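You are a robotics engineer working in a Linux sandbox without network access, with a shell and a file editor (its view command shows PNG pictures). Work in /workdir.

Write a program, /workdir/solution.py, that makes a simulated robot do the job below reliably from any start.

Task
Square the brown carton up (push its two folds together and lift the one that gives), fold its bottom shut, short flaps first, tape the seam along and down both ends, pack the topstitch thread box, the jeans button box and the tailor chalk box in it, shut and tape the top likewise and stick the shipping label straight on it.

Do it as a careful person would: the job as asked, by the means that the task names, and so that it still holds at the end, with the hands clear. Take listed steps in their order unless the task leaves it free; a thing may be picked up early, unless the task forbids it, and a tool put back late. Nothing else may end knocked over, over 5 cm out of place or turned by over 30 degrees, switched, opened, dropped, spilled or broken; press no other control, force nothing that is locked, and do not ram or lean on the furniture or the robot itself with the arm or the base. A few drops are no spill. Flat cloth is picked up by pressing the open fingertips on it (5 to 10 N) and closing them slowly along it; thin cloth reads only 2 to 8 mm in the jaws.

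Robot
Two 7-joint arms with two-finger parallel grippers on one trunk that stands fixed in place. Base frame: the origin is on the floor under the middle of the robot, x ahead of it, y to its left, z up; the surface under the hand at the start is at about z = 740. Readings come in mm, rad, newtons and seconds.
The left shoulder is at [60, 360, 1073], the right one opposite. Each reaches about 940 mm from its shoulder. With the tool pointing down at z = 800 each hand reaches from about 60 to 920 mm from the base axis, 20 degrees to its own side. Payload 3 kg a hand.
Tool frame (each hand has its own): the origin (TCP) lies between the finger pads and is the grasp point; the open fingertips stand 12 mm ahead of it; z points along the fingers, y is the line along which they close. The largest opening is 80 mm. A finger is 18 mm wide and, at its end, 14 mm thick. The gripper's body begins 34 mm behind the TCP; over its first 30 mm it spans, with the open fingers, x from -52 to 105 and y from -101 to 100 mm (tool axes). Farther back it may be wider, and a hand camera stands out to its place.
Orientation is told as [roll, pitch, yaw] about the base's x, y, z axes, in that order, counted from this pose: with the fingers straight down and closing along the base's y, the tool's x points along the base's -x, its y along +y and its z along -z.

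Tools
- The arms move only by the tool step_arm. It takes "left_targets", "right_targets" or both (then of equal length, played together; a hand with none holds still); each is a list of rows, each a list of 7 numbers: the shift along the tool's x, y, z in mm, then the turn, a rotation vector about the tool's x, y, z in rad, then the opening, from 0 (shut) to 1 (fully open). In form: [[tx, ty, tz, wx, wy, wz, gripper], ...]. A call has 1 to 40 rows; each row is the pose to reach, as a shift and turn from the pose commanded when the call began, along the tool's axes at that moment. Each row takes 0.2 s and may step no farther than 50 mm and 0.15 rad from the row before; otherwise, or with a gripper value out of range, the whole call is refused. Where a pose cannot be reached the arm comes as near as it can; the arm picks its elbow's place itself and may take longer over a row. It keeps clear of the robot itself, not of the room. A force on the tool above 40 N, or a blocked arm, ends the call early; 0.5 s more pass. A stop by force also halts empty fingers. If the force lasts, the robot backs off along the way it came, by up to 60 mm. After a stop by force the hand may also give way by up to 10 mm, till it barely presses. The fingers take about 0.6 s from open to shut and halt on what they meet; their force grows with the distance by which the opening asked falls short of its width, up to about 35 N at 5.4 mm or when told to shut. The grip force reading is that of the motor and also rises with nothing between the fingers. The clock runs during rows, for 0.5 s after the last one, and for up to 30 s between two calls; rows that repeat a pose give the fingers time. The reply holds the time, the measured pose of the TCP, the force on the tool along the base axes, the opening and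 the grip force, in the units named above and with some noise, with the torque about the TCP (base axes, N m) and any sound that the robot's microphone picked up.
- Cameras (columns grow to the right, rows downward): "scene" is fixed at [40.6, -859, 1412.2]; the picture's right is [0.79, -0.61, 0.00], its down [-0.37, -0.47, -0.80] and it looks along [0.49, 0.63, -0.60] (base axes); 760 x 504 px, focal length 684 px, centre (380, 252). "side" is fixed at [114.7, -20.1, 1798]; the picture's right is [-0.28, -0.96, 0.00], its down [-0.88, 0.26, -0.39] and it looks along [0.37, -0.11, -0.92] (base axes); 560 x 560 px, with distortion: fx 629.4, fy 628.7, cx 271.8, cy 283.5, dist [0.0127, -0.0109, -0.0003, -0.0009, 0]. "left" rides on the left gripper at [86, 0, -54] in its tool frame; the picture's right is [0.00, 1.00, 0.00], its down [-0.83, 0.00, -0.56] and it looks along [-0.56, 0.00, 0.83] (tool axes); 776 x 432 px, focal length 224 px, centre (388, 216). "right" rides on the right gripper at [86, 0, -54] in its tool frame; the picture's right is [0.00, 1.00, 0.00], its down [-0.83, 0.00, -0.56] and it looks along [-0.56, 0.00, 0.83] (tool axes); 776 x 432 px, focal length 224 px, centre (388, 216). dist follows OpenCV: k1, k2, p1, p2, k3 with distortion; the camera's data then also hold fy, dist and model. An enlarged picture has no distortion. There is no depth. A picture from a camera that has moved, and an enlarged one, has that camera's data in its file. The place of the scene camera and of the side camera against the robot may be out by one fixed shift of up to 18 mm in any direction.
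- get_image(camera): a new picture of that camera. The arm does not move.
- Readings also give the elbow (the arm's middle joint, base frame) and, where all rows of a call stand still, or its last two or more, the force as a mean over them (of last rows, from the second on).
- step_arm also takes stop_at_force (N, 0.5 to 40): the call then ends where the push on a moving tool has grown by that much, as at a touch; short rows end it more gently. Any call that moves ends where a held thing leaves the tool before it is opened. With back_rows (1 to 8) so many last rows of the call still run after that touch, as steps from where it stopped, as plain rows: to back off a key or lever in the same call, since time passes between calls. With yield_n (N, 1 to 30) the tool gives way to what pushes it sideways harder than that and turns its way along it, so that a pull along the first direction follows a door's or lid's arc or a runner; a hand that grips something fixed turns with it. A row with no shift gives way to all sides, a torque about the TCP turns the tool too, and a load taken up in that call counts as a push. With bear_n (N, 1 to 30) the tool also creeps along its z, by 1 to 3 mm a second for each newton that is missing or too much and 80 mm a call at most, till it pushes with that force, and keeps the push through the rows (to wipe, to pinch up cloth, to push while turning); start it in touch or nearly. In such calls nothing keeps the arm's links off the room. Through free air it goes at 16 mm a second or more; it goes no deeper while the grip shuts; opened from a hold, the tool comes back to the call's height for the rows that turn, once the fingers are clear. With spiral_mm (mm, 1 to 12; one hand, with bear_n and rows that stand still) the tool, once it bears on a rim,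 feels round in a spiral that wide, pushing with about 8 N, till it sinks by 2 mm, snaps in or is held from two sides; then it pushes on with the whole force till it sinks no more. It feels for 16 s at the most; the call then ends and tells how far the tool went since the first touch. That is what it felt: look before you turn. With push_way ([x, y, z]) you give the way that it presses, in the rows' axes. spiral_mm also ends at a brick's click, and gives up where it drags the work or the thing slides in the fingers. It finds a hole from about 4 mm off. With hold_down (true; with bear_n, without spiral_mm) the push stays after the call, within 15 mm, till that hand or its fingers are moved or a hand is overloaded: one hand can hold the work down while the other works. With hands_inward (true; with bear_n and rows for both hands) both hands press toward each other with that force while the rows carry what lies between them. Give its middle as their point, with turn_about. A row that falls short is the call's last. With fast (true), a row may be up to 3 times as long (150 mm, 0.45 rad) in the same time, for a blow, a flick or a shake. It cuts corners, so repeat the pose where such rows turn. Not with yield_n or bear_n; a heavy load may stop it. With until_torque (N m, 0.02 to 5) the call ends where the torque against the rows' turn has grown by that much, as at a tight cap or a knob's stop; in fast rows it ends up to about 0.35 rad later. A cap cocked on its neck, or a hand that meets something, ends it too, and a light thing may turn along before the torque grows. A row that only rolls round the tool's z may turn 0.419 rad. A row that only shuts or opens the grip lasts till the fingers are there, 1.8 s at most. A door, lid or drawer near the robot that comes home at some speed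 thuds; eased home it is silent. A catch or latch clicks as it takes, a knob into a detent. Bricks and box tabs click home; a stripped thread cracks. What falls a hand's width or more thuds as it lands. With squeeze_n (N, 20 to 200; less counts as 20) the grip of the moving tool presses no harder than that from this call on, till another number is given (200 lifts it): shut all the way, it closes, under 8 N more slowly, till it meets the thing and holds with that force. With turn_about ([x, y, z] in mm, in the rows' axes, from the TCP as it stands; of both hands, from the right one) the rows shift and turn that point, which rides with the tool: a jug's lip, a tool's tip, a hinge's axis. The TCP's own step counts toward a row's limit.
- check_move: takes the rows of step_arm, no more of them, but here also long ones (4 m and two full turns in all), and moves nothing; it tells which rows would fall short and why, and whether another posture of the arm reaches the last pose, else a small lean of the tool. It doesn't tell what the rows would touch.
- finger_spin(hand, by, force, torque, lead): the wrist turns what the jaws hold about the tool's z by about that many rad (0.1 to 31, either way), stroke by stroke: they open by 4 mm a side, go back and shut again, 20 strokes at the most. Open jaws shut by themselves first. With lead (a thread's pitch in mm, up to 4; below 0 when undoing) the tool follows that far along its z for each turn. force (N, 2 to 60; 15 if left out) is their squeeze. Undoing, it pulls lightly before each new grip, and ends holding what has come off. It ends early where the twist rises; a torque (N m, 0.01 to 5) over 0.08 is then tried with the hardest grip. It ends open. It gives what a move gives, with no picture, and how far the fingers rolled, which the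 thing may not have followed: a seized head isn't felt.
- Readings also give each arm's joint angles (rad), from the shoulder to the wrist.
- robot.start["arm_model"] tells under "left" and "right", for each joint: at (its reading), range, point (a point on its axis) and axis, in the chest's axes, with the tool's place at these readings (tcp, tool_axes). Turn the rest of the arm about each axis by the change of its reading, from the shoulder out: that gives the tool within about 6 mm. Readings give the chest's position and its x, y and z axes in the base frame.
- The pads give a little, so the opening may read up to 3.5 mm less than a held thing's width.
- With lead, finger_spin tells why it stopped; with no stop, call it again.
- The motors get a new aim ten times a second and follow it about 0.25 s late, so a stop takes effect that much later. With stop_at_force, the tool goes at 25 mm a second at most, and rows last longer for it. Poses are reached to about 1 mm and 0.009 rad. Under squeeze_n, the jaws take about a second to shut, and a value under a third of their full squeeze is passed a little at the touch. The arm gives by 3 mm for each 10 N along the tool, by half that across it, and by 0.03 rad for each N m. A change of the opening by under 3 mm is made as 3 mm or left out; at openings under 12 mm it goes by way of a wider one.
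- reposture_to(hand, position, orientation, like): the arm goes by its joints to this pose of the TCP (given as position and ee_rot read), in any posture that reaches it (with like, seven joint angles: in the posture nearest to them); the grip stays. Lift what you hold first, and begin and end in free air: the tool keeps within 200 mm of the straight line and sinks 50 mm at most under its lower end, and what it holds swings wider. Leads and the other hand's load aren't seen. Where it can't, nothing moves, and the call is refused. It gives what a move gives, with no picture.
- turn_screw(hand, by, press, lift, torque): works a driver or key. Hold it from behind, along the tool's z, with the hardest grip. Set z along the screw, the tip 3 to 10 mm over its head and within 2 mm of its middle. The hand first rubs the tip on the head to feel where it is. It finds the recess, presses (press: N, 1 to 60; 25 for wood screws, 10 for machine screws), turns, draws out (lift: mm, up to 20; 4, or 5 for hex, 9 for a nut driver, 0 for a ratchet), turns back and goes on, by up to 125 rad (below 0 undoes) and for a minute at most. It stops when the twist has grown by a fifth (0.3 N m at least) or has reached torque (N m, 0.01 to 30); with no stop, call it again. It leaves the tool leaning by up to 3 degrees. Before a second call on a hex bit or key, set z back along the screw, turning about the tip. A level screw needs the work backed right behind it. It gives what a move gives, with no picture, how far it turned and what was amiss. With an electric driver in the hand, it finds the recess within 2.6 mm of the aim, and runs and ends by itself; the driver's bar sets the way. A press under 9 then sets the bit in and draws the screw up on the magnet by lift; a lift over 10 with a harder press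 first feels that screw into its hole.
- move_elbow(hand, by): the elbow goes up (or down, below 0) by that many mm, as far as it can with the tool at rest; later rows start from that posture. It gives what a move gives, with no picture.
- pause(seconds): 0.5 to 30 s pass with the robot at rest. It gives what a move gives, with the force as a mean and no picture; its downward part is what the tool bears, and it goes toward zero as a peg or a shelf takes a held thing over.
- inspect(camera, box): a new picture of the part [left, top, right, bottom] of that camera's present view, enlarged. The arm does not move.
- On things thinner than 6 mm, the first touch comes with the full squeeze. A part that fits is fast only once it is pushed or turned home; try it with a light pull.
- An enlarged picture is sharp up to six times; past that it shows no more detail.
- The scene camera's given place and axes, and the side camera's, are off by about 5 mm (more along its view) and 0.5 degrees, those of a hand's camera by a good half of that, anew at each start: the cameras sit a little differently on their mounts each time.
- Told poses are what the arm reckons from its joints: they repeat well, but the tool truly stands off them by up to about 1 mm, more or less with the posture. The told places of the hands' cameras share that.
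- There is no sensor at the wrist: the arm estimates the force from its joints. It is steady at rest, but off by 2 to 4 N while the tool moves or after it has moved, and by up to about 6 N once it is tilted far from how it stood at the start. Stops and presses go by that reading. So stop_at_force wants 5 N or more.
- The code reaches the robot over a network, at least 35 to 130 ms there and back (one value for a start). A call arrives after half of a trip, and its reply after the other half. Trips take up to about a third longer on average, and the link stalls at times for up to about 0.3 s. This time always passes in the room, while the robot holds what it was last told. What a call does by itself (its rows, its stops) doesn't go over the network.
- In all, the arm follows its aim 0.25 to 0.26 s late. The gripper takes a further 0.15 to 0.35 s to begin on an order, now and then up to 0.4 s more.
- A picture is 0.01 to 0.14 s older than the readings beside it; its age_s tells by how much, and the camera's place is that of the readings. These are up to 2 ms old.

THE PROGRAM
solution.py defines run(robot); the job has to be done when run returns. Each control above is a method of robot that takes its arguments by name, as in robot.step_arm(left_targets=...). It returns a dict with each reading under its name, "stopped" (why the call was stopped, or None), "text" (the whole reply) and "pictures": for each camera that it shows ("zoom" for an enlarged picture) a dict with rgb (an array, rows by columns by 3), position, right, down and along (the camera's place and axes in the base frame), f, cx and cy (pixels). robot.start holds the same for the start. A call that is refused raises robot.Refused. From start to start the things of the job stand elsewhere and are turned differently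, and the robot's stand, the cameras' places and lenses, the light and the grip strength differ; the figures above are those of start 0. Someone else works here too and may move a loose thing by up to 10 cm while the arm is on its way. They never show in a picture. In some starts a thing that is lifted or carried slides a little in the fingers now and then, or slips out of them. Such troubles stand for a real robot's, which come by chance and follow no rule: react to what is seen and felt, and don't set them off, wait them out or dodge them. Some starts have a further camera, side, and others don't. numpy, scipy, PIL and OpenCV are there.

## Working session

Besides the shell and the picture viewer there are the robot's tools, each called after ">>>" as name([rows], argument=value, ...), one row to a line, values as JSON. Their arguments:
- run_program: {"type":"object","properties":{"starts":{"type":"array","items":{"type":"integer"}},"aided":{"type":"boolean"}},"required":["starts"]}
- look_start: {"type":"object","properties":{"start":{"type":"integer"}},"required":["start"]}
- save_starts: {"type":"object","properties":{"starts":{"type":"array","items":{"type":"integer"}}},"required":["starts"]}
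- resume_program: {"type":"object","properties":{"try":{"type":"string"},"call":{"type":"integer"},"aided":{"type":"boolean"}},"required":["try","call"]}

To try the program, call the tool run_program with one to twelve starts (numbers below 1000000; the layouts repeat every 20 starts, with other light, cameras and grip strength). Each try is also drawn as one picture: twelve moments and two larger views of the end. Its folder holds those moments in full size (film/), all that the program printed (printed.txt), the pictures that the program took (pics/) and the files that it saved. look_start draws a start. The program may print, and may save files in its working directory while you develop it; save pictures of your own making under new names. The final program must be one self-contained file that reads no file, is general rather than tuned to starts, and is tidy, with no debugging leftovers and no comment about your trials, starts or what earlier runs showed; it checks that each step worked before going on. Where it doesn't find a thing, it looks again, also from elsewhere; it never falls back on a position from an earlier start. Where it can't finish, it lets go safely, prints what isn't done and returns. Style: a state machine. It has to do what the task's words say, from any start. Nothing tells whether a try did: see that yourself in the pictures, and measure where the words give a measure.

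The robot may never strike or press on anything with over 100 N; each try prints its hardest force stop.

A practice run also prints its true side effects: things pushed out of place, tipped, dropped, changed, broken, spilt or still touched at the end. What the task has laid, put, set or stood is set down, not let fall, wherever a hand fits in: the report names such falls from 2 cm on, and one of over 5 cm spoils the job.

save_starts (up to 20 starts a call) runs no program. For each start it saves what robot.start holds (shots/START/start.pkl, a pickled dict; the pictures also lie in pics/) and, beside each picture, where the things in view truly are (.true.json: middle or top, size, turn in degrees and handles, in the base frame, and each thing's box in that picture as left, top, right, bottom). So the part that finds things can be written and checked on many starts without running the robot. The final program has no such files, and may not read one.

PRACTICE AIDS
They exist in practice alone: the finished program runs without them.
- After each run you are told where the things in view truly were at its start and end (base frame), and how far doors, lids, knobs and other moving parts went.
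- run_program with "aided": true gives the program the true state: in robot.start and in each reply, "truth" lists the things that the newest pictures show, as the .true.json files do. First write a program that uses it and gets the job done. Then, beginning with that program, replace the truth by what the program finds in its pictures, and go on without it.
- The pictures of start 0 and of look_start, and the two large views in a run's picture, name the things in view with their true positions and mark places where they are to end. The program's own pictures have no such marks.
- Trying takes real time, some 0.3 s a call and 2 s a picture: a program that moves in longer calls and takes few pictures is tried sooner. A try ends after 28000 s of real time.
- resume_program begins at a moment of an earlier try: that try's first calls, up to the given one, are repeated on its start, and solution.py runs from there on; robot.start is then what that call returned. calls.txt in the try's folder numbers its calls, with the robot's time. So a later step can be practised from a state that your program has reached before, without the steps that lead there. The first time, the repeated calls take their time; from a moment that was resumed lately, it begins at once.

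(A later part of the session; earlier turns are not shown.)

```bash
cd /workdir && sed -n 1,520p src/e_job.py
```

```text
# ---------------------------------------------------------------- the job

Load = namedtuple("Load", "name place width")       # a thing in a hand, where it came from, and the grip's width
FINDERS = {"gun": find_gun, "label": find_label, "flat": find_flat,
           **{name: lambda view, xs, ys, name=name: find_good(view, name, xs, ys) for name in GOODS}}
# Where the cameras look from: the hand, the point on the table from its near right corner, and the azimuth.
STATIONS = (("left", (250, 920), 0), ("right", (250, 330), 0), ("left", (260, 830), -110), ("right", (230, 600), 100),
            ("left", (330, 700), -30), ("right", (330, 450), 45))
VIEWPOINTS = ((60, 55), (85, 52), (48, 46))     # azimuth and elevation for looking with both cameras


def corners(xs, ys, hs=(0, 80)):
    return grid(xs, ys, np.add(hs, TABLE_Z))


class Job:
    """A state machine. Each state looks, does one step and names the next state; most come back to check their work."""

    def __init__(self, robot):
        self.arms = Arms(robot)
        self.cameras = Cameras(self.arms)
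        self.table = self.gun_home = self.gun_park = self.squaring_place = self.work_place = None
        self.things = {}                # the last known places of what lies on the table
        self.held = {}                  # for a hand: its load
        self.astray = set()             # what has slipped out and not been set down since
        self.stance, self.flap_angles, self.tape_laid = BOTTOM_UP, np.zeros((2, 2)), False
        self.packed, self.floor = [], 4.0       # what is in the carton, and how high that reaches
        self.carton_place = self.last_look = self.views = None

    def run(self):
        state, visits = "survey", {}
        while state != "done":
            key = (state, self.stance, len(self.packed))
            visits[key] = visits.get(key, 0) + 1
            if visits[key] > 10:
                print(f"Not done: the step '{state}' kept failing, and the steps after it are left out.")
                state = "return_gun" if self.gun_home and state != "return_gun" else "done"
                continue
            try:
                state = getattr(self, state)()
            except Setback as reason:
                print(f"{state}: {reason}")
                self.let_go()
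        self.let_go()

    def let_go(self):
        """Puts down what the hands hold and takes them clear."""
        for step in (self.take_stock, self.back_off, self.put_down, lambda: self.arms.rise(*HANDS)):
            try:
                step()
            except Setback as reason:
                print(f"letting go: {reason}")

    def take_stock(self):
        """Forgets what has slipped out. A carton in the hand is set down, and any other load is lifted clear."""
        self.arms.sync(*HANDS)
        self.arms.pause()
        for hand, load in list(self.held.items()):
            p = self.arms.aim[hand].p
            if self.arms.width(hand) < load.width / 2:
                del self.held[hand]
                if load.name in self.things:
                    self.things[load.name] = Place(*p[:2], load.place.yaw)
                    self.astray.add(load.name)
            elif load.name == "carton":
                del self.held[hand]
                self.arms.by(hand, Z * (TABLE_Z + 150 - p[2]), speed=25, stop_at_force=6)
            elif load.name == "gun":
                self.arms.by(hand, 100 * Z)
            else:
                self.arms.rise(hand)

    def back_off(self):
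        for hand in HANDS:
            p, R, opening = self.arms.aim[hand]
            if p[2] < HIGH - 30 and hand not in self.held:
                self.arms.grip(hand, max(opening, min(80, self.arms.width(hand) + 14)))
                self.arms.go(hand, Pose(p - 50 * R[:, 2] + 15 * Z), speed=60)

    def put_down(self):
        for hand, load in list(self.held.items()):
            if load.name == "gun":
                self.put_gun(load.place)
            elif load.name in GOODS:
                self.carry_good(load.name, load.place, 0)
                self.set_good(load.name, load.place, self.floor)

    def take(self, hand, name, place, low, high, squeeze=200):
        """Shuts the fingers on a thing that is between `low` and `high` wide."""
        width = self.arms.grip(hand, 0, squeeze_n=squeeze)
        if not low < width < high:
            raise Setback(f"the fingers missed the {name}")
        self.held[hand] = Load(name, place, width)

    def release(self, hand, opening):
        self.arms.grip(hand, opening)
        del self.held[hand]

    # ------------------------------------------------------------ looking

    def blocks(self, *left_out):
        blocks = [block for name, place in self.things.items() if name not in left_out for block in blocks_of(name, place)]
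        if self.carton_place and "carton" not in left_out:
            blocks.append(carton_block(self.carton_place, self.flap_angles, self.stance))
        return blocks

    def view_from(self, hand, point, azimuth):
        """Goes to a station. Gives its view and the part of the table that this covers."""
        target = self.table.moved(*point)
        self.arms.travel(hand, look_pose(target.world((0, 0, 0)), azimuth, 72, 460))
        xs, ys = around(target, 330)
        xs = (self.table.x - 60, xs[1])
        ys = (max(ys[0], self.table.y - 30), min(ys[1], self.table.y + TABLE_WIDTH + 30))
        return self.cameras.view(hand, corners(xs, ys, [0])), xs, ys

    def stand_aside(self, hand):
        self.arms.travel(hand, look_pose(vec(480, 420 * SIDE[hand] - 130, TABLE_Z), 0, 72, 460))

    def search(self, name):
        """Looks for a thing all over the table."""
        for hand in HANDS:
            self.stand_aside(hand)
        for hand, point, azimuth in STATIONS:
            found = FINDERS[name](*self.view_from(hand, point, azimuth))
            self.stand_aside(hand)
            if found:
                self.things[name] = found.place
                return found.place
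        raise Setback(f"the {name} is nowhere to be seen")

    def close_look(self, name, hand, hover):
        """Brings a hand over a thing, to the pose that `hover` gives for its place, till it is seen there. Gives its fit."""
        for _ in range(4):
            place = self.things[name]
            pose = hover(place)
            if name in self.astray or clearance(hand_points(pose), self.blocks()) < 25:
                pose = pose._replace(p=vec(*pose.p[:2], HIGH - 40))
            self.arms.travel(hand, pose)
            xs, ys = around(place, 260)
            found = FINDERS[name](self.cameras.view(hand, corners(xs, ys)), xs, ys)
            self.things[name] = found.place.facing(place.yaw, 180 if name in GOODS else 360) if found else self.search(name)
            if found and self.things[name].near(place, 15, 8):
                return found._replace(place=self.things[name])
        raise Setback(f"the {name} does not stay where it was seen")

    def both_views(self, middle, radius, height, viewpoint):
        """Views of a thing on the table from its near left and its near right. The hand in the other's way goes first."""
        target, (azimuth, elevation) = middle.world((0, 0, height / 2)), viewpoint
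        for hand in sorted(HANDS, key=lambda hand: SIDE[hand] * (self.arms.aim[hand].p[1] - middle.y)):
            self.arms.travel(hand, look_pose(target, -azimuth * SIDE[hand], elevation, 500 - height / 4))
        self.views = [self.cameras.view(hand, corners(*around(middle, radius), (0, height))) for hand in HANDS]
        return self.views

    def remembered(self, look):
        """The result of a look, which is taken anew only if an arm has moved since."""
        if self.last_look is None or self.last_look[:2] != (look, self.arms.moves):
            result = look()
            self.last_look = (look, self.arms.moves, result)
        return self.last_look[2]

    def see_lying(self):
        for _ in range(2):
            for viewpoint, radius in zip(VIEWPOINTS, (230, 320, 320)):
                views = self.both_views(self.things["flat"].moved(50), radius, 130, viewpoint)
                if lying := find_lying(views, self.things["flat"]):
                    self.things["flat"] = lying.place
                    return lying
            self.search("flat")
        raise Setback("the lying carton cannot be made out")

    def carton_about(self, guess, radius, viewpoint):
        try:
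            views = self.both_views(guess, radius, self.stance.top + FLAP, viewpoint)
        except Refusal:
            return None
        return (self.tape_laid and find_sealed(views, guess, self.stance)) or find_carton(views, guess, self.stance)

    def see_carton(self):
        """Looks where the carton was, then around there. If it seems to stand elsewhere, it gets a second look."""
        looks = [((0, 0, 0), 170, VIEWPOINTS[0]), ((0, 0, 0), 280, VIEWPOINTS[1])]
        looks += [(shift, 280, VIEWPOINTS[0]) for shift in ((0, 170, 0), (0, -150, 0), (150, 0, 0), (0, 0, 80))]
        for shift, radius, viewpoint in looks + [((0, 0, 0), 220, VIEWPOINTS[2])]:
            carton = self.carton_about(Place(*np.add(self.carton_place, shift)), radius, viewpoint)
            if carton and not carton.place.facing(self.carton_place.yaw).near(self.carton_place, 60, 25):
                carton = self.carton_about(carton.place, 190, VIEWPOINTS[0])
            if carton:
                self.carton_place, self.flap_angles = carton.place, np.array([carton.short, carton.long])
                return carton
        raise Setback("the standing carton cannot be made out")

    def tape_is_whole(self, place):
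        """Whether the tape covers the seam and runs down both ends. The cameras have just looked at the carton."""
        seam = max(tape_share(view, place, seam_points(self.stance)) for view in self.views)
        near = tape_share(self.views[1], place, tail_points(self.stance, -1))
        self.stand_aside("left")
        tail = place.world(tail_points(self.stance, 1))
        self.arms.travel("right", look_pose(tail.mean(0), place.yaw + 130, 55, 380 - self.stance.top / 2))
        view = self.cameras.view("right", tail.mean(0) + grid(*[(-70, 70)] * 3))
        far = tape_share(view, place, tail_points(self.stance, 1))
        self.note("tape", seam * 100, near * 100, far * 100)
        return seam > 0.92 and min(near, far) > 0.75

    # ------------------------------------------------------------ states: getting ready

    def survey(self):
        self.stand_aside("left")
        for x, y, elevation in ((430, -650, 74), (480, -600, 70), (400, -700, 72)):
            if self.table is None:
                self.arms.travel("right", look_pose(vec(x, y, TABLE_Z), 0, elevation, 480))
                self.table = find_table(self.cameras.view("right"))
        if self.table is None:
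            raise Setback("the edges of the table are not to be seen")
        sightings = []
        for count, (hand, point, azimuth) in enumerate(STATIONS):
            if count >= 4 and {each.name for each in sightings if each.fit.score > 0.6} == set(FINDERS):
                break
            if count >= 2:
                self.stand_aside(HANDS[hand == "left"])
            view, xs, ys = self.view_from(hand, point, azimuth)
            fits = {name: find(view, xs, ys) for name, find in FINDERS.items()}
            sightings += [Sighting(hand, name, found) for name, found in fits.items() if found]
            if "leaflet" not in self.things and hand == "right":
                leaflet = find_leaflet(self.cameras.view(hand), (self.table.x + 280, self.table.x + 640),
                                       (self.table.y + 50, self.table.y + TABLE_WIDTH - 50))
                self.things.update({"leaflet": leaflet} if leaflet else {})
        if missing := set(FINDERS) - {each.name for each in sightings}:
            raise Setback(f"not found: {', '.join(missing)}")
        sightings = sum((agreeing([each for each in sightings if each.name == name]) for name in FINDERS), [])
        pads = {hand: find_pads(picture, pose.p, pose.R) for hand, (picture, pose) in self.cameras.first.items()}
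        self.cameras.mounts, places = calibrate(sightings, pads)
        self.things.update(places)
        return "park_gun"

    def park_gun(self):
        """The gun lies too near the carton for the right hand to work; it waits at the end of the table."""
        places = [Place(self.table.x + x, max(self.table.y + y, -790), 5) for x, y in grid(span(180, 330, 15), (105, 125))]
        self.gun_park, _ = roomiest(places, GUN_ROOM, self.blocks("gun"),
                                    lambda place: 0.05 * place.distance(Place(500, -800, 0)))
        self.move_gun(self.gun_park)
        return "place_flat"

    # ------------------------------------------------------------ handling the gun

    def see_gun(self):
        def hover(place):
            place, twist = unwound("right", place)
            return at(place.moved(turn=np.clip(twist, -TWIST, TWIST) - twist), Pose(vec(-48, 0, 170), down(0), 80))

        return self.close_look("gun", "right", hover)

    def grip_gun(self, poses, squeeze, place):
        """Shuts the fingers on the handle at the first of the poses through which they are to go."""
        grip = poses[0]
        if self.make_room(swept(only("right", *poses))) or "gun" in self.astray:
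            self.arms.travel("right", Pose(vec(*grip.p[:2], HIGH - 40), grip.R, 80))
        self.arms.go("right", shifted(grip, 50 * Z)._replace(opening=44), speed=150)
        if self.arms.go("right", grip, stop_at_force=10):
            raise Setback("the fingers came down on something")
        self.take("right", "gun", place, 18, 26, squeeze)

    def take_gun(self):
        """Lifts the gun a little and tells from where. One that has fallen badly is first turned round or over."""
        for _ in range(4):
            found = self.remembered(self.see_gun)
            place, twist = unwound("right", found.place)
            if abs(twist) > TWIST:
                self.turn_gun_round(place, -55 * np.sign(twist), 1 if found.extras else -1)
            elif found.extras:
                self.turn_gun_up(place)
            else:
                self.grip_gun([at(place, GUN_GRIP)], 200, place)
                self.gun_home = self.gun_home or place
                self.arms.by("right", 45 * Z, speed=100)
                return place
        raise Setback("the gun does not come to lie right")

    def turn_gun_round(self, place, turn, side):
        """Slews the gun on the table, with the hand the other way round."""
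        poses = [at(place.moved(turn=part * turn), Pose(vec(-70, 16.5 * side, 29), down(180))) for part in (0, 0.5, 1)]
        self.grip_gun(poses, 200, place)
        try:
            self.arms.go("right", *(shifted(pose, 4 * Z) for pose in poses), poses[-1], speed=60, spin=20)
        finally:
            del self.held["right"]
        self.arms.grip("right", 44)
        self.things["gun"] = place.moved(turn=turn)

    def turn_gun_up(self, place):
        """Raises the gun by the end of its handle till it hangs, and lays it down on its other side."""
        goal = Place(max(self.table.x + 170, 470), max(self.table.y + 170, -620), -35)
        raising = [at(place, gun_raised(1, angle)) for angle in span(4, 66, 9)]
        start, end = raising[-1], at(goal, gun_raised(-1, 76))
        carrying = [Pose(start.p + part * (end.p - start.p), rot(Z, yaw) @ rot(Y, 66 * part - 30) @ down(0))
                    for part, yaw in zip(np.linspace(0, 1, 5), np.linspace(place.yaw, goal.yaw + 180, 5))]
        self.grip_gun(raising, 20, place)
        under = np.vstack([Place(*pose.p[:2], 0).world(footprint(-80, 80, -80, 80)) for pose in carrying])
        lift = passing_height(under, self.blocks("gun"))
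        try:
            self.arms.go("right", *raising, speed=100, spin=20)
            self.arms.go("right", *(shifted(pose, lift * Z) for pose in carrying), shifted(end, 35 * Z), speed=100, spin=30)
            self.arms.by("right", -65 * Z, speed=25, stop_at_force=6)
            angle = np.degrees(np.arcsin(min(0.96, (self.arms.aim["right"].p[2] - TABLE_Z) / GUN_SWING)))
            self.arms.go("right", *(at(goal, gun_raised(-1, each)) for each in span(angle - 6, 7, 8)), speed=80, spin=20)
        finally:
            del self.held["right"]
        self.arms.grip("right", 44)
        self.things["gun"] = goal

    def move_gun(self, goal):
        start = self.take_gun()
        route = [start.toward(goal, part) for part in np.linspace(0, 1, 9)]
        height = passing_height(np.vstack([place.world(GUN_ROOM) for place in route]), self.blocks("gun", "leaflet"))
        self.arms.go("right", *(at(place, shifted(GUN_GRIP, height * Z)) for place in route), speed=150, spin=23)
        self.put_gun(goal)

    def put_gun(self, place):
        height = self.arms.aim["right"].p[2] - TABLE_Z - GUN_GRIP.p[2]
        self.arms.go("right", *(at(place, shifted(GUN_GRIP, h * Z)) for h in (height, 15)), speed=150, spin=23)
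        self.arms.go("right", at(place, shifted(GUN_GRIP, -5 * Z)), speed=25, stop_at_force=6)
        self.release("right", 44)
        self.things["gun"] = place
        if place.near(self.gun_park, 15, 8):
            self.astray.discard("gun")
        self.arms.rise("right")

    # ------------------------------------------------------------ states: setting the carton up

    def fit_for_squaring(self, place):
        on_table = place.world(grid((-110, 260), [-50], [0]))[:, 0].min() > self.table.x + 25
        pinch = at(place, tube_pinch(90, 35))
        return on_table and wrist_room(pinch) > 230 and 400 < place.x < 630 and place.y < -95 and abs(place.yaw + 90) < 21

    def place_flat(self):
        flat, room = self.remembered(self.see_lying).place, squaring_room()
        self.squaring_place = flat
        if self.fit_for_squaring(flat) and clearance(flat.world(room), self.blocks()) > 9:
            return "square_up"
        places = list(filter(self.fit_for_squaring,
                             map(Place._make, grid(span(420, 610, 10), span(-300, -110, 10), span(-105, -75, 5)))))

        def cost(place):
            return 0.05 * place.distance(Place(485, -190, 0)) + 0.15 * abs(place.yaw + 90) + 0.01 * place.distance(flat)

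        goal, gap = roomiest(places, room, self.blocks(), cost)
        if gap < 14:
            goal, _ = roomiest(places, room, self.blocks(*GOODS), cost)
            self.clear_goods(goal.world(room))
        if flat.near(goal, 6, 2):
            return "square_up"
        self.drag_flat(flat, goal.facing(flat.yaw, 360))
        return "place_flat"

    def drag_flat(self, start, goal):
        """Presses on the flat carton with both hands and slides it, by way of a place where it has room to turn."""
        start, goal = start.moved(75), goal.moved(75)
        points = np.vstack([FLAT_FOOTPRINT, swept([flat_press(180)])]) - 75 * X

        def merit(via):
            route = [a.toward(b, part) for a, b in ((start, via), (via, goal)) for part in (0.25, 0.5, 0.75, 1)]
            gap = min(clearance(place.world(points), self.blocks()) for place in route)
            return min(gap, 15) - 0.05 * (via.distance(start) + via.distance(goal)) - 0.01 * via.distance(middle)

        middle = start.toward(goal, 0.5)
        vias = [Place(middle.x + x, middle.y + y, middle.yaw) for x, y in grid(span(-100, 100, 20), span(-100, 100, 20))]
        route = [start, max((via for via in vias if via.x > self.table.x + 60), key=merit), goal]
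        for places in ([route] if abs(goal.yaw - start.yaw) < 55 else [route[:2], route[1:]]):
            press = flat_press(90 - (places[0].yaw + places[-1].yaw) / 2)

            def both(place, up):
                return placed([{hand: shifted(pose, up * Z) for hand, pose in press.items()}], place.moved(-75))

            self.arms.move(both(places[0], 150) + both(places[0], 9))
            self.arms.move(both(places[0], 9) * 9, bear_n=8)
            depth = np.mean([self.arms.aim[hand].p[2] for hand in HANDS]) - TABLE_Z - 24
            self.note("pressed", depth, self.arms.force("left"), self.arms.force("right"))
            ways = [way for a, b in zip(places, places[1:]) for part in (0.25, 0.5, 0.75, 1)
                    for way in both(a.toward(b, part), depth)]
            self.arms.move(ways, speed=50, spin=14, bear_n=8)
            self.arms.move(both(places[-1], 150))
            self.things["flat"] = places[-1].moved(-75)

    def square_up(self):
        place, angle, _ = self.remembered(self.see_lying)
        if angle > 85:
            return "stand_up"
        if angle < 10 and not place.near(self.squaring_place, 8, 3):
            return "place_flat"
        stop, pusher, out = fold_stop(angle), fold_pusher(angle), vec(cos(angle), 0, sin(angle))
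        ways = [{"left": shifted(stop, vec(-5 - back * (9 + angle), 0, up)), "right": shifted(pusher, 11 * out + up * Z)}
                for back, up in ((1, 150), (0.3, 25), (0, 0))]
        self.arms.move(placed(ways[:2], place))
        self.arms.sync(*HANDS)
        if self.arms.move(placed(ways[2:], place), stop_at_force=10):
            raise Setback("the fingers came down on something")
        self.arms.move(placed(only("left", stop), place), speed=25)
        if angle > 10:
            self.arms.move(placed(only("right", pusher), place), speed=15)
        elif not self.arms.move(placed(only("right", shifted(pusher, -16 * X)), place), speed=10, stop_at_force=6):
            raise Setback("the folds were not felt")
        touch = place.local(self.arms.aim["right"].p)
        rising = [a for a in (2.8, 5.5, 7, 12, 18, 25, 35) if a > angle]
        self.arms.move(placed(lift_fold(touch, angle, rising), place), speed=18)
        self.note("35", self.arms.force("left"), self.arms.force("right"))
        if self.arms.force("right") @ place.axes[:, 0] > 24:
            self.arms.move(placed(lift_fold(touch, angle, rising[::-1] + [angle]), place), speed=25)
            raise Setback("the fold did not give")
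        rising = [a for a in span(42, 84, 7) if a > angle] or [84]
        self.arms.move(placed(lift_fold(touch, angle, rising), place), speed=22, spin=14)
        self.note("84", self.arms.force("left"), self.arms.force("right"))
        self.arms.by("left", place.axes @ vec(-25, 0, 30), speed=25)
        self.arms.by("left", place.axes @ vec(-130, 0, 230))
        # The creases spring back by half, so the walls are pressed as far past square as they will go.
        corner = place.local(self.arms.aim["right"].p)
        self.arms.move(placed(bend_over(corner, 87, span(90, 125, 5)), place), speed=28)
        self.arms.move(placed(bend_over(corner, 87, span(130, 148, 6)), place), speed=18, stop_at_force=22)
        self.arms.pause(CREASE_TIME)
        self.note("bent", self.arms.force("right"), self.flaps())
        self.arms.move(placed(bend_over(place.local(self.arms.aim["right"].p), 135, span(130, 95, 7)), place), speed=35)
        self.arms.by("right", 30 * Z, speed=30)
        return "square_up"

    def choose_work_place(self):
        """Where the standing carton has room for being turned, taped and, bottom up, turned over."""
        places = [place for place in map(Place._make, grid(span(400, 610, 10), span(-340, -180, 10), span(ALONG, 45, 4.5)))
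                  if place.x > self.table.x + 95 and suits_arms(place, self.stance)]
        if self.stance == UPRIGHT:
            gun_and_hand = self.gun_home.world(GUN_ROOM)
            places = [place for place in places
                      if clearance(gun_and_hand, [Block(place, LENGTH + 5, WIDTH + 5, UPRIGHT.top)]) > 20] or places
        self.work_place, _ = roomiest(places, taping_room(self.stance), self.blocks("carton"),
                                      lambda place: 0.08 * place.distance(Place(490, -272, 0)) + 0.3 * (place.yaw - ALONG))

    def stand_up(self):
        """Takes the open carton by a bottom flap and stands it on its top flaps."""
        self.choose_work_place()
        place, angle, _ = self.remembered(self.see_lying)
        if angle <= 85:
            return "square_up"
        pinches = [at(place, tube_pinch(angle, slant)) for slant in (15, 25, 35)]
        pinch = next((pose for pose in pinches if wrist_room(pose) > 240), pinches[-1])
        self.stand_aside("right")
        self.arms.go("left", shifted(pinch, 140 * Z - 50 * pinch.R[:, 2]), shifted(pinch, -45 * pinch.R[:, 2]))
        self.arms.go("left", pinch, speed=50)
        self.take("left", "carton", place, 1, 10)
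        goal = self.work_place._replace(yaw=ACROSS)
        middle = vec(WIDTH / 2 * cos(angle), 0, 1 + WIDTH / 2 * sin(angle))
        arm, R = place.local(pinch.p) - middle, place.axes.T @ pinch.R
        poses = []
        for part, pitch, h in ((0, 0, 103), (0.1, 15, 135), (0.3, 30, 165), (0.6, 60, 178), (0.8, 90, 170), (1, 90, 170),
                               (1, 90, 136)):
            there = place.moved(middle[0]).toward(goal, part)
            poses.append(Pose(there.world(h * Z + rot(X, -pitch) @ arm), there.axes @ rot(X, -pitch) @ R))
        self.arms.go("left", *poses, speed=80, spin=23)
        self.arms.by("left", -22 * Z, speed=25, stop_at_force=6)
        self.release("left", 40)
        self.carton_place = goal
        del self.things["flat"]
        return "short_flaps"

    # ------------------------------------------------------------ moving the standing carton

    def bring(self, carton, goal):
        (self.bring_by_corners if min(carton.long) > 35 else self.bring_by_flap)(carton, goal)
        self.carton_place = goal

    def bring_by_corners(self, carton, goal):
        """Slides the carton, caged between the open fingers of both hands."""
        start = carton.place.facing(goal.yaw)
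        for hand, pose in placed([corner_way(self.stance, 130, 15)], start)[0].items():
            self.arms.travel(hand, pose)
        self.arms.move(placed([corner_way(self.stance, 65, 15)], start), speed=100)
        if self.arms.move(placed([corner_way(self.stance, 0, 15)], start), stop_at_force=8):
            raise Setback("the fingers came down on the carton")
        self.arms.move(placed([corner_way(self.stance)], start), speed=20)
        self.arms.move([placed([corner_way(self.stance)], start.toward(goal, part))[0] for part in np.linspace(0, 1, 7)[1:]],
                       speed=45, spin=14)
        self.arms.move(placed([corner_way(self.stance, 0, 15), corner_way(self.stance, 110, 25)], goal), speed=75)

    def bring_by_flap(self, carton, goal):
        start, end = carton.place, goal.facing(carton.place.yaw)
        halfway = start.toward(end, 0.5)
        if max(carton.short) < 25:
            way, distance, hinge, angles, yaw = X, LENGTH / 2, SHORT_HINGE, carton.short, 90
        else:
            way, distance, hinge, angles, yaw = Y, WIDTH / 2, LONG_HINGE, carton.long, 0
        far = int(halfway.axes @ way @ (X - 0.3 * Y) > 0)
        out, angle = way * (2 * far - 1), angles[far]
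        pinch = Pose(out * distance + Z * (self.stance.middle + hinge + 61), down(wrap(yaw, 180, 55 - halfway.yaw)), 0)
        wide = shifted(pinch, 14 * min(0, sin(angle)) * Z - 36 * sin(angle) * out)._replace(opening=min(80, 40 + abs(angle)))
        self.stand_aside("left")
        self.arms.travel("right", at(start, shifted(wide, 110 * Z)))
        self.arms.move(placed(only("right", wide), start), speed=80)
        self.arms.move(placed(only("right", Pose((wide.p + 2 * pinch.p) / 3, None, 24), pinch), start), speed=25)
        self.take("right", "carton", start, 1, 10)
        lift = 14 * Z * (self.stance == BOTTOM_UP)
        self.arms.by("right", lift, speed=40)
        self.arms.move([way for part in np.linspace(0, 1, 7)[1:]
                        for way in placed(only("right", shifted(pinch, lift)), start.toward(end, part))], speed=75, spin=18)
        if lift.any():
            self.arms.by("right", -lift - 2 * Z, speed=25, stop_at_force=6)
        self.release("right", 44)

    def seen_at(self, goal, distance, angle):
        """The carton if it stands at the goal; otherwise it is brought there."""
        carton = self.remembered(self.see_carton)
        if carton.place.near(goal, distance, angle):
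            return carton
        self.bring(carton, goal)
        return None

    def make_room(self, points):
        """Moves the standing carton if it is in the way of these points, and tells whether it was."""
        def gap(place):
            return clearance(points, [carton_block(place, self.flap_angles, self.stance)])

        def merit(goal):
            route = np.vstack([carton.place.toward(goal, part).world(CARTON_FOOTPRINT) for part in (0.4, 0.7, 1)])
            hands = placed([corner_way(self.stance, 130)], goal.facing(ALONG))[0]
```

```bash
cd /workdir && sed -n 520,880p src/e_job.py
```

```text
            hands = placed([corner_way(self.stance, 130)], goal.facing(ALONG))[0]
            reach = min(reach_left(hand, pose) for hand, pose in hands.items())
            return min(gap(goal), clearance(route, self.blocks("carton")) + 15, reach + 15, 30) - 0.03 * goal.distance(carton.place)

        if not self.carton_place or gap(self.carton_place) > 8:
            return False
        carton = self.see_carton()
        yaw = wrap(carton.place.yaw, 180, ALONG) if min(carton.long) > 35 else carton.place.yaw
        carton = carton._replace(place=carton.place.facing(yaw))
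        goals = [Place(x, y, yaw) for x, y in grid(span(max(420, self.table.x + 95), 600, 15), span(-400, -80, 15))]
        self.bring(carton, max(goals, key=merit))
        for hand in HANDS:
            self.stand_aside(hand)
        return True

    # ------------------------------------------------------------ states: shutting and taping an end

    def short_flaps(self):
        """Both are bent far past flat, so that they spring back to flat and no farther."""
        if min(self.remembered(self.see_carton).short) > 86:
            return "long_flaps"
        carton = self.seen_at(self.work_place._replace(yaw=ACROSS), 40, 14)
        if carton:
            start = min(carton.short)
            ways = [short_flap_way(self.stance, start, 100, 30), short_flap_way(self.stance, start, 0, 12)]
            self.arms.move(placed(ways, carton.place))
            ways = [short_flap_way(self.stance, angle) for angle in span(start, 167, 11)]
            self.arms.move(placed(ways, carton.place), speed=40)
            self.note("short", self.arms.force("left"), self.arms.force("right"), self.flaps())
            self.arms.pause(CREASE_TIME)
            ways = [short_flap_way(self.stance, angle) for angle in span(167, 75, 13)]
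            self.arms.move(placed(ways + [short_flap_way(self.stance, 75, 120, 40)], carton.place), speed=70)
        return "short_flaps"

    def long_flaps(self):
        if min(self.remembered(self.see_carton).long) > 35:
            return "tape"
        carton = self.seen_at(self.work_place, 15, 5)
        if carton:
            start = min(carton.long) - 3
            ways = [long_flap_way(self.stance, start, 110, 40), long_flap_way(self.stance, start, 0, 12 - 0.4 * min(0, start))]
            self.arms.move(placed(ways, carton.place))
            self.arms.move(placed([long_flap_way(self.stance, angle) for angle in span(start, 97, 11)], carton.place), speed=35)
            self.note("long", self.arms.force("left"), self.arms.force("right"), self.flaps())
            self.arms.pause(CREASE_TIME)
            ways = [long_flap_way(self.stance, angle) for angle in span(97, 20, 20)]
            self.arms.move(placed(ways + [long_flap_way(self.stance, 20, 80, 40)], carton.place), speed=75)
        return "long_flaps"

    def tape(self):
        carton = self.remembered(self.see_carton)
        if min(carton.long) <= 35:
            return "long_flaps"
        if "gun" in self.astray:
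            self.stand_aside("left")
            self.move_gun(self.gun_park)
        elif self.seen_at(self.work_place, 30, 9):
            if self.tape_laid and min(carton.long) > 84 and self.tape_is_whole(carton.place):
                return "turn_over" if self.stance == BOTTOM_UP else "label"
            self.take_gun()
            self.run_tape(carton.place)
            self.put_gun(self.gun_park)
        return "tape"

    def run_tape(self, place):
        arms, stance = self.arms, self.stance

        def gun(*stops, shift=0):
            return placed(only("right", *(shifted(gun_way(stance, stop)["right"], shift) for stop in stops)), place)

        def roll_on_wall(stops, shifts):
            """Presses the roller on an end wall, ever harder till tape is heard to come off the roll, and rolls on."""
            for shift in shifts:
                arms.heard = ""
                arms.move(gun(stops[0], shift=shift * X), speed=12)
                arms.pause()
                self.note("wall", shift, "rip" in arms.heard, roller(), arms.force("right") - weight, arms.force("left"))
                if "rip" in arms.heard:
                    break
            arms.move(gun(*stops[1:], shift=shift * X), speed=20)

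        def left(*poses):
            return placed(only("left", *poses), place)

        def roller():
            p, R, _ = arms.pose("right")
            return place.local(p + R @ GUN_GRIP.R.T @ (ROLLER - GUN_GRIP.p))

        over_park = only("right", at(self.gun_park, shifted(GUN_GRIP, 45 * Z)))
        arms.move(over_park + gun(TAPE_APPROACH[0]), speed=125, spin=23)
        arms.reposture("right", arms.aim["right"], TAPE_POSTURE)
        arms.move(left(flap_press(stance, 110), flap_press(stance, 50)))
        arms.move(left(flap_press(stance, 6)), speed=30)
        arms.move(left(flap_press(stance, -8)), speed=15)
        arms.move(gun(*TAPE_APPROACH[1:]), speed=100)
        arms.pause()
        weight, self.tape_laid = arms.force("right"), True
        roll_on_wall(TAPE_FAR_END, (0, -3, -6, -9))
        arms.move(gun(*TAPE_FAR_CORNER), speed=20)
        ease = np.clip((arms.force("right")[2] - weight[2] - 9) / 5, -2.5, 2.5) * Z
        self.note("top", roller(), arms.force("right") - weight, ease[2], arms.width("right"))
        arms.by("left", 40 * Z, speed=50)
        arms.move(left(shifted(flap_press(stance, 55), 170 * Y), edge_hold(stance, 70, 110)))
        arms.move(gun(*TAPE_TOP[:-1], shift=ease), speed=30, spin=11)
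        self.note("near", roller(), arms.force("right") - weight)
        arms.move(left(edge_hold(stance, 60, 30), edge_hold(stance, 8)), speed=80)
        arms.move(left(edge_hold(stance, -11)), speed=15)
        arms.move(gun(TAPE_TOP[-1], shift=ease) + gun(*TAPE_NEAR_CORNER), speed=20, spin=14)
        roll_on_wall(TAPE_NEAR_END, (0, 2, 4))
        self.note("down", roller(), arms.force("right") - weight, arms.force("left"), arms.width("right"))
        arms.move(gun(*TAPE_CUT), speed=20, spin=9)
        arms.move([{**a, **b} for a, b in zip(left(edge_hold(stance, 30), edge_hold(stance, 110, 120)), gun(*TAPE_RETREAT))],
                  speed=90, spin=23)
        arms.move(over_park, speed=125, spin=23)

    # ------------------------------------------------------------ states: turning over and packing

    def turn_over(self):
        place = self.remembered(self.see_carton).place
        first = placed([clamp_way(QUARTERS[0].start + 130 * Z, 0, 0, 140)], place)[0]
        for hand in HANDS:
            self.arms.travel(hand, first[hand], CLAMP_POSTURES[hand])
        for quarter in QUARTERS:
            def before(half):
                return placed([clamp_way(quarter.start, quarter.yaws[0], quarter.roll, half)], place)

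            def after(half):
                return placed([clamp_way(quarter.end - Z, quarter.yaws[1], quarter.roll + 90, half)], place)

            self.arms.move(before(97), speed=110)
            self.arms.move(before(CLAMP), speed=25)
            self.note("clamp", self.arms.force("left"), self.arms.force("right"))
            self.arms.move(placed(quarter_turn(quarter), place), speed=70, spin=20)
            self.note("rolled", self.arms.force("left"), self.arms.force("right"))
            self.arms.move(after(CLAMP) + after(97), speed=28)
        last = QUARTERS[-1]
        self.arms.move(placed([clamp_way(last.end + 190 * Z, last.yaws[1], 180, 180)], place))
        self.carton_place = place.moved(*last.end[:2], last.yaws[1]).moved(-50)
        self.stance, self.tape_laid = UPRIGHT, False
        self.choose_work_place()
        return "flare"

    def flare(self):
        """The long flaps are bent outward to make room for the hand that packs."""
        carton = self.remembered(self.see_carton)
        if max(carton.long) < -28:
            return "pack"
        start = max(carton.long) + 12
        self.arms.move(placed([long_flap_way(UPRIGHT, start, up, inner=True) for up in (130, 50)], carton.place))
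        self.arms.move(placed([long_flap_way(UPRIGHT, start, inner=True)], carton.place), speed=75)
        self.arms.move(placed([long_flap_way(UPRIGHT, a, inner=True) for a in span(start, -75, 11)], carton.place), speed=32)
        self.note("flare", self.arms.force("left"), self.arms.force("right"), self.flaps())
        self.arms.pause(CREASE_TIME)
        ways = [long_flap_way(UPRIGHT, a, inner=True) for a in span(-75, -20, 14)]
        self.arms.move(placed(ways + [long_flap_way(UPRIGHT, -20, 80, inner=True)], carton.place), speed=70)
        return "flare"

    def pack(self):
        """The boxes go one on another in the middle, where the short flaps pass them."""
        waiting = [name for name in GOODS if name not in self.packed]
        if not waiting:
            return "short_flaps"
        carton = self.seen_at(self.work_place._replace(yaw=ACROSS), 40, 14)
        if not carton:
            return "pack"
        name, middle = waiting[0], carton.place.moved(turn=-90)
        self.stand_aside("right")
        found = fallen = name in self.astray and self.see_inside(name, middle, {4, self.floor})
        if not fallen:
            offset = self.fetch_good(name)
            if offset is None:
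                return "pack"
            self.carry_good(name, middle, offset)
            found = self.see_inside(name, middle, [self.set_good(name, middle, self.floor, offset)])
        self.note("packed", name, found and carton.place.local(found.place.world((0, 0, found.extras))), found and wrap(found.place.yaw - carton.place.yaw, 180), found and found.score * 100)
        if not found:
            self.astray.add(name)
            raise Setback(f"the {name} is not to be seen in the carton")
        self.packed.append(name)
        self.floor = max(self.floor, found.extras + GOODS[name].size[2])
        del self.things[name]
        if fallen:
            self.settle_good(name, found, middle)
        return "pack"

    def settle_good(self, name, found, middle):
        """Takes up a box that fell into the carton and sets it down in the middle, if the hand fits round it."""
        aside = middle.local(found.place.world((0, 0, 0)))[1]
        if abs(aside) < 19 and abs(wrap(found.place.yaw - middle.yaw, 180)) < 25:
            self.grip_good(name, middle, shifted(good_grip(name), vec(0, np.clip(aside, -6, 6), found.extras))._replace(opening=80))
            self.set_good(name, middle, found.extras)

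    def see_inside(self, name, middle, floors):
        """The fit of a box that lies in the carton at one of these heights, or None."""
        self.arms.travel("left", at(middle, shifted(good_grip(name), 215 * Z))._replace(opening=80))
        view = self.cameras.view("left")
        found = best_of(find_good(view, name, *around(middle, 140), floor) for floor in floors)
        inside = found and (abs(middle.local(found.place.world((0, 0, 0)))[:2]) < (WIDTH / 2 - 10, LENGTH / 2 - 10)).all()
        return found if inside else None

    def best_grip(self, name, place):
        """The yaw and offset of the grip on a box that has the most room, and that room."""
        blocks, options = self.blocks(name), []
        for turn, offset in product((0, 180), (0, -8, 8, -16, 16)):
            there, twist = unwound("left", place.moved(turn=turn))
            if abs(twist) < TWIST:
                gap = clearance(there.world(hand_points(good_grip(name, offset))), blocks)
                options.append((min(gap, 12) - 0.2 * abs(offset) - 0.01 * abs(there.yaw + 110), there, offset, gap))
        return max(options)[1:]

    def fetch_good(self, name):
        """Grips a box on the table and gives the grip's offset; or slides a box free that has no room for that."""
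        def hover(place):
            return at(self.best_grip(name, place)[0], shifted(good_grip(name), 150 * Z)._replace(opening=80))

        place, offset, gap = self.best_grip(name, self.close_look(name, "left", hover).place)
        if gap < 4:
            self.slide_good(name, np.empty((0, 3)))
            return None
        self.grip_good(name, place, good_grip(name, offset))
        return offset

    def grip_good(self, name, place, grip):
        self.arms.move(placed(only("left", shifted(grip, 130 * Z), shifted(grip, 25 * Z)), place), speed=125)
        if self.arms.move(placed(only("left", grip), place), stop_at_force=8):
            raise Setback("the fingers came down on something")
        self.take("left", name, place, GOODS[name].size[1] - 5, GOODS[name].size[1] + 3, squeeze=20)

    def carry_good(self, name, place, offset):
        """Lifts the box over the flaps and takes it to above this place."""
        self.arms.by("left", max(0, TABLE_Z + 202 + GOODS[name].size[2] - self.arms.aim["left"].p[2]) * Z, speed=125)
        over = at(place, shifted(good_grip(name, offset), 202 * Z))._replace(opening=None)
        halfway = Pose((self.arms.aim["left"].p + over.p) / 2, down((self.held["left"].place.yaw + place.yaw) / 2) @ rot(Y, 15))
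        self.arms.go("left", halfway, over, speed=150, spin=28)

    def set_good(self, name, place, floor, offset=0):
        """Lowers the box till it stands, which is expected at the height `floor`, and gives the height at which it did."""
        grip = good_grip(name, offset)._replace(opening=None)
        self.arms.move(placed(only("left", shifted(grip, (floor + 22) * Z)), place), speed=75)
        self.arms.move(placed(only("left", shifted(grip, -8 * Z)), place), speed=18, stop_at_force=6)
        level = place.local(self.arms.pose("left").p)[2] - grip.p[2]
        self.note("set", place.local(self.arms.pose("left").p) - grip.p, floor, self.arms.width("left"))
        self.release("left", GOODS[name].size[1] + 16)
        self.arms.move(placed(only("left", shifted(grip, 190 * Z), shifted(good_grip(name), 215 * Z)._replace(opening=80)), place),
                       speed=125)
        self.arms.pause()
        return min(level, floor)

    def clear_goods(self, room):
        for name in GOODS:
            if name in self.things and clearance(room, blocks_of(name, self.things[name])) < 12:
                self.slide_good(name, room)

    def slide_good(self, name, room):
        """Presses on the top of a box and slides it out of the room, to where it can be gripped."""
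        length, width, height = GOODS[name].size
        place, blocks = self.things[name], self.blocks(name)
        body = footprint(-length / 2, length / 2, -width / 2, width / 2)
        options = []
        for x, y in grid(span(-120, 120, 20), span(-120, 120, 20)):
            goal = Place(place.x + x, place.y + y, place.yaw)
            if self.table.x + 70 < goal.x < 640 and goal.y < self.table.y + TABLE_WIDTH - 70:
                route = [place.toward(goal, part) for part in (0.3, 0.6, 1)]
                gaps = (min(clearance(there.world(body), blocks) for there in route) + 5, self.best_grip(name, goal)[2],
                        clearance(room, blocks_of(name, goal)) - 8 if len(room) else 100)
                options.append((min(*gaps, 12) - 0.02 * np.hypot(x, y), goal))
        goal = max(options)[1]
        presses = [Pose(vec(0, 0, height + 12), down(turn), 24) for turn in (0, 90, 180, 270)
                   if abs(unwound("left", place.moved(turn=turn))[1]) < TWIST]

        def way(pose):
            return np.vstack([there.world(hand_points(pose)) for there in (place, goal)])

        press = max(presses, key=lambda pose: clearance(way(pose), blocks))
        self.make_room(way(press))
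        self.arms.travel("left", at(place, shifted(press, 250 * Z)))
        self.arms.move(placed(only("left", shifted(press, 30 * Z)), place), speed=125)
        self.arms.move(placed(only("left", shifted(press, 6 * Z)), place), speed=60)
        self.arms.go("left", *[Pose()] * 9, bear_n=7)
        self.arms.by("left", vec(goal.x - place.x, goal.y - place.y, 0), speed=40, bear_n=7)
        self.arms.by("left", 100 * Z)
        self.things[name] = goal

    # ------------------------------------------------------------ states: the label

    def label(self):
        carton, stuck = self.remembered(self.see_label)
        if stuck:
            return "press_label"
        self.stand_aside("right")
        place = self.close_look("label", "left",
                                lambda place: look_pose(place.world((0, 0, FEEDER_HEIGHT)), place.yaw, 56, 240)).place
        R = label_hold(42)
        under = Pose(vec(12 - LABEL_SIZE[0] / 2, 0, FEEDER_HEIGHT) - 12 * R[:, 2], R, 26)
        self.arms.travel("left", at(place, shifted(under, vec(-50, 0, 120))), LABEL_POSTURE)
        self.arms.move(placed(only("left", shifted(under, -40 * X)), place), speed=100)
        self.arms.move(placed(only("left", under), place), speed=40)
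        ways = only("left", shifted(under, 8 * Z), shifted(under, vec(2, 0, 11))._replace(opening=14),
                    shifted(under, vec(5, 0, 16))._replace(opening=0))
        self.arms.move(placed(ways, place), speed=15, squeeze_n=200)
        self.arms.grip("left", 0)
        self.arms.by("left", place.axes @ vec(6, 0, 44), speed=20)
        self.arms.by("left", 110 * Z, speed=50)
        self.note("lifted", self.arms.width("left") * 10)
        found = find_label(self.cameras.view("left"), *around(place, 120))
        if found and found.score > 0.8 and found.place.near(place, 15, 10):
            raise Setback("the label stayed on its feeder")
        self.arms.move(placed(only("left", LABEL_LAYING[0]), carton), speed=100, spin=17)
        self.arms.move(placed(only("left", *LABEL_LAYING[1:]), carton), speed=25)
        self.arms.grip("left", 16)
        self.arms.move(placed(only("left", *LABEL_RETREAT), carton), speed=18)
        self.arms.by("left", carton.axes @ vec(20, 50, 80))
        return "label"

    def see_label(self):
        """The carton's place, and that of the label on it or None."""
        place = self.see_carton().place
        found = best_of(find_stuck_label(view, place) for view in self.views)
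        self.note("label", found and (place.local(found.place.world((0, 0, 0))).round(), round(found.place.yaw - place.yaw, 1), round(found.score, 2)))
        return place, found and found.place

    def press_label(self):
        _, label = self.remembered(self.see_label)
        if not label:
            return "label"
        self.stand_aside("right")
        spots = [Pose(vec(x, 0, UPRIGHT.top + 12), down(0), 36) for x in (0, 40, -40)]
        self.arms.move(placed(only("left", shifted(spots[0], 80 * Z)), label))
        for spot in spots:
            self.arms.move(placed(only("left", shifted(spot, 8 * Z)), label), speed=100)
            self.arms.move(placed(only("left", shifted(spot, -8 * Z)), label), speed=15, stop_at_force=8)
            self.note("press", label.local(self.arms.pose("left").p)[2] - spot.p[2], self.arms.force("left"))
            self.arms.by("left", 12 * Z)
        carton, label = self.see_label()
        if not label:
            return "label"
        if abs(label.yaw - carton.yaw) > 5:
            print("Not done: the label is stuck on askew.")
        return "return_gun"

    def return_gun(self):
        self.stand_aside("left")
        found = self.remembered(self.see_gun)
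        if found.place.near(self.gun_home, 15, 8) and not found.extras:
            return "done"
        self.move_gun(self.gun_home)
        return "return_gun"

    def note(self, *words):
        pass


def run(robot):
    Job(robot).run()
```

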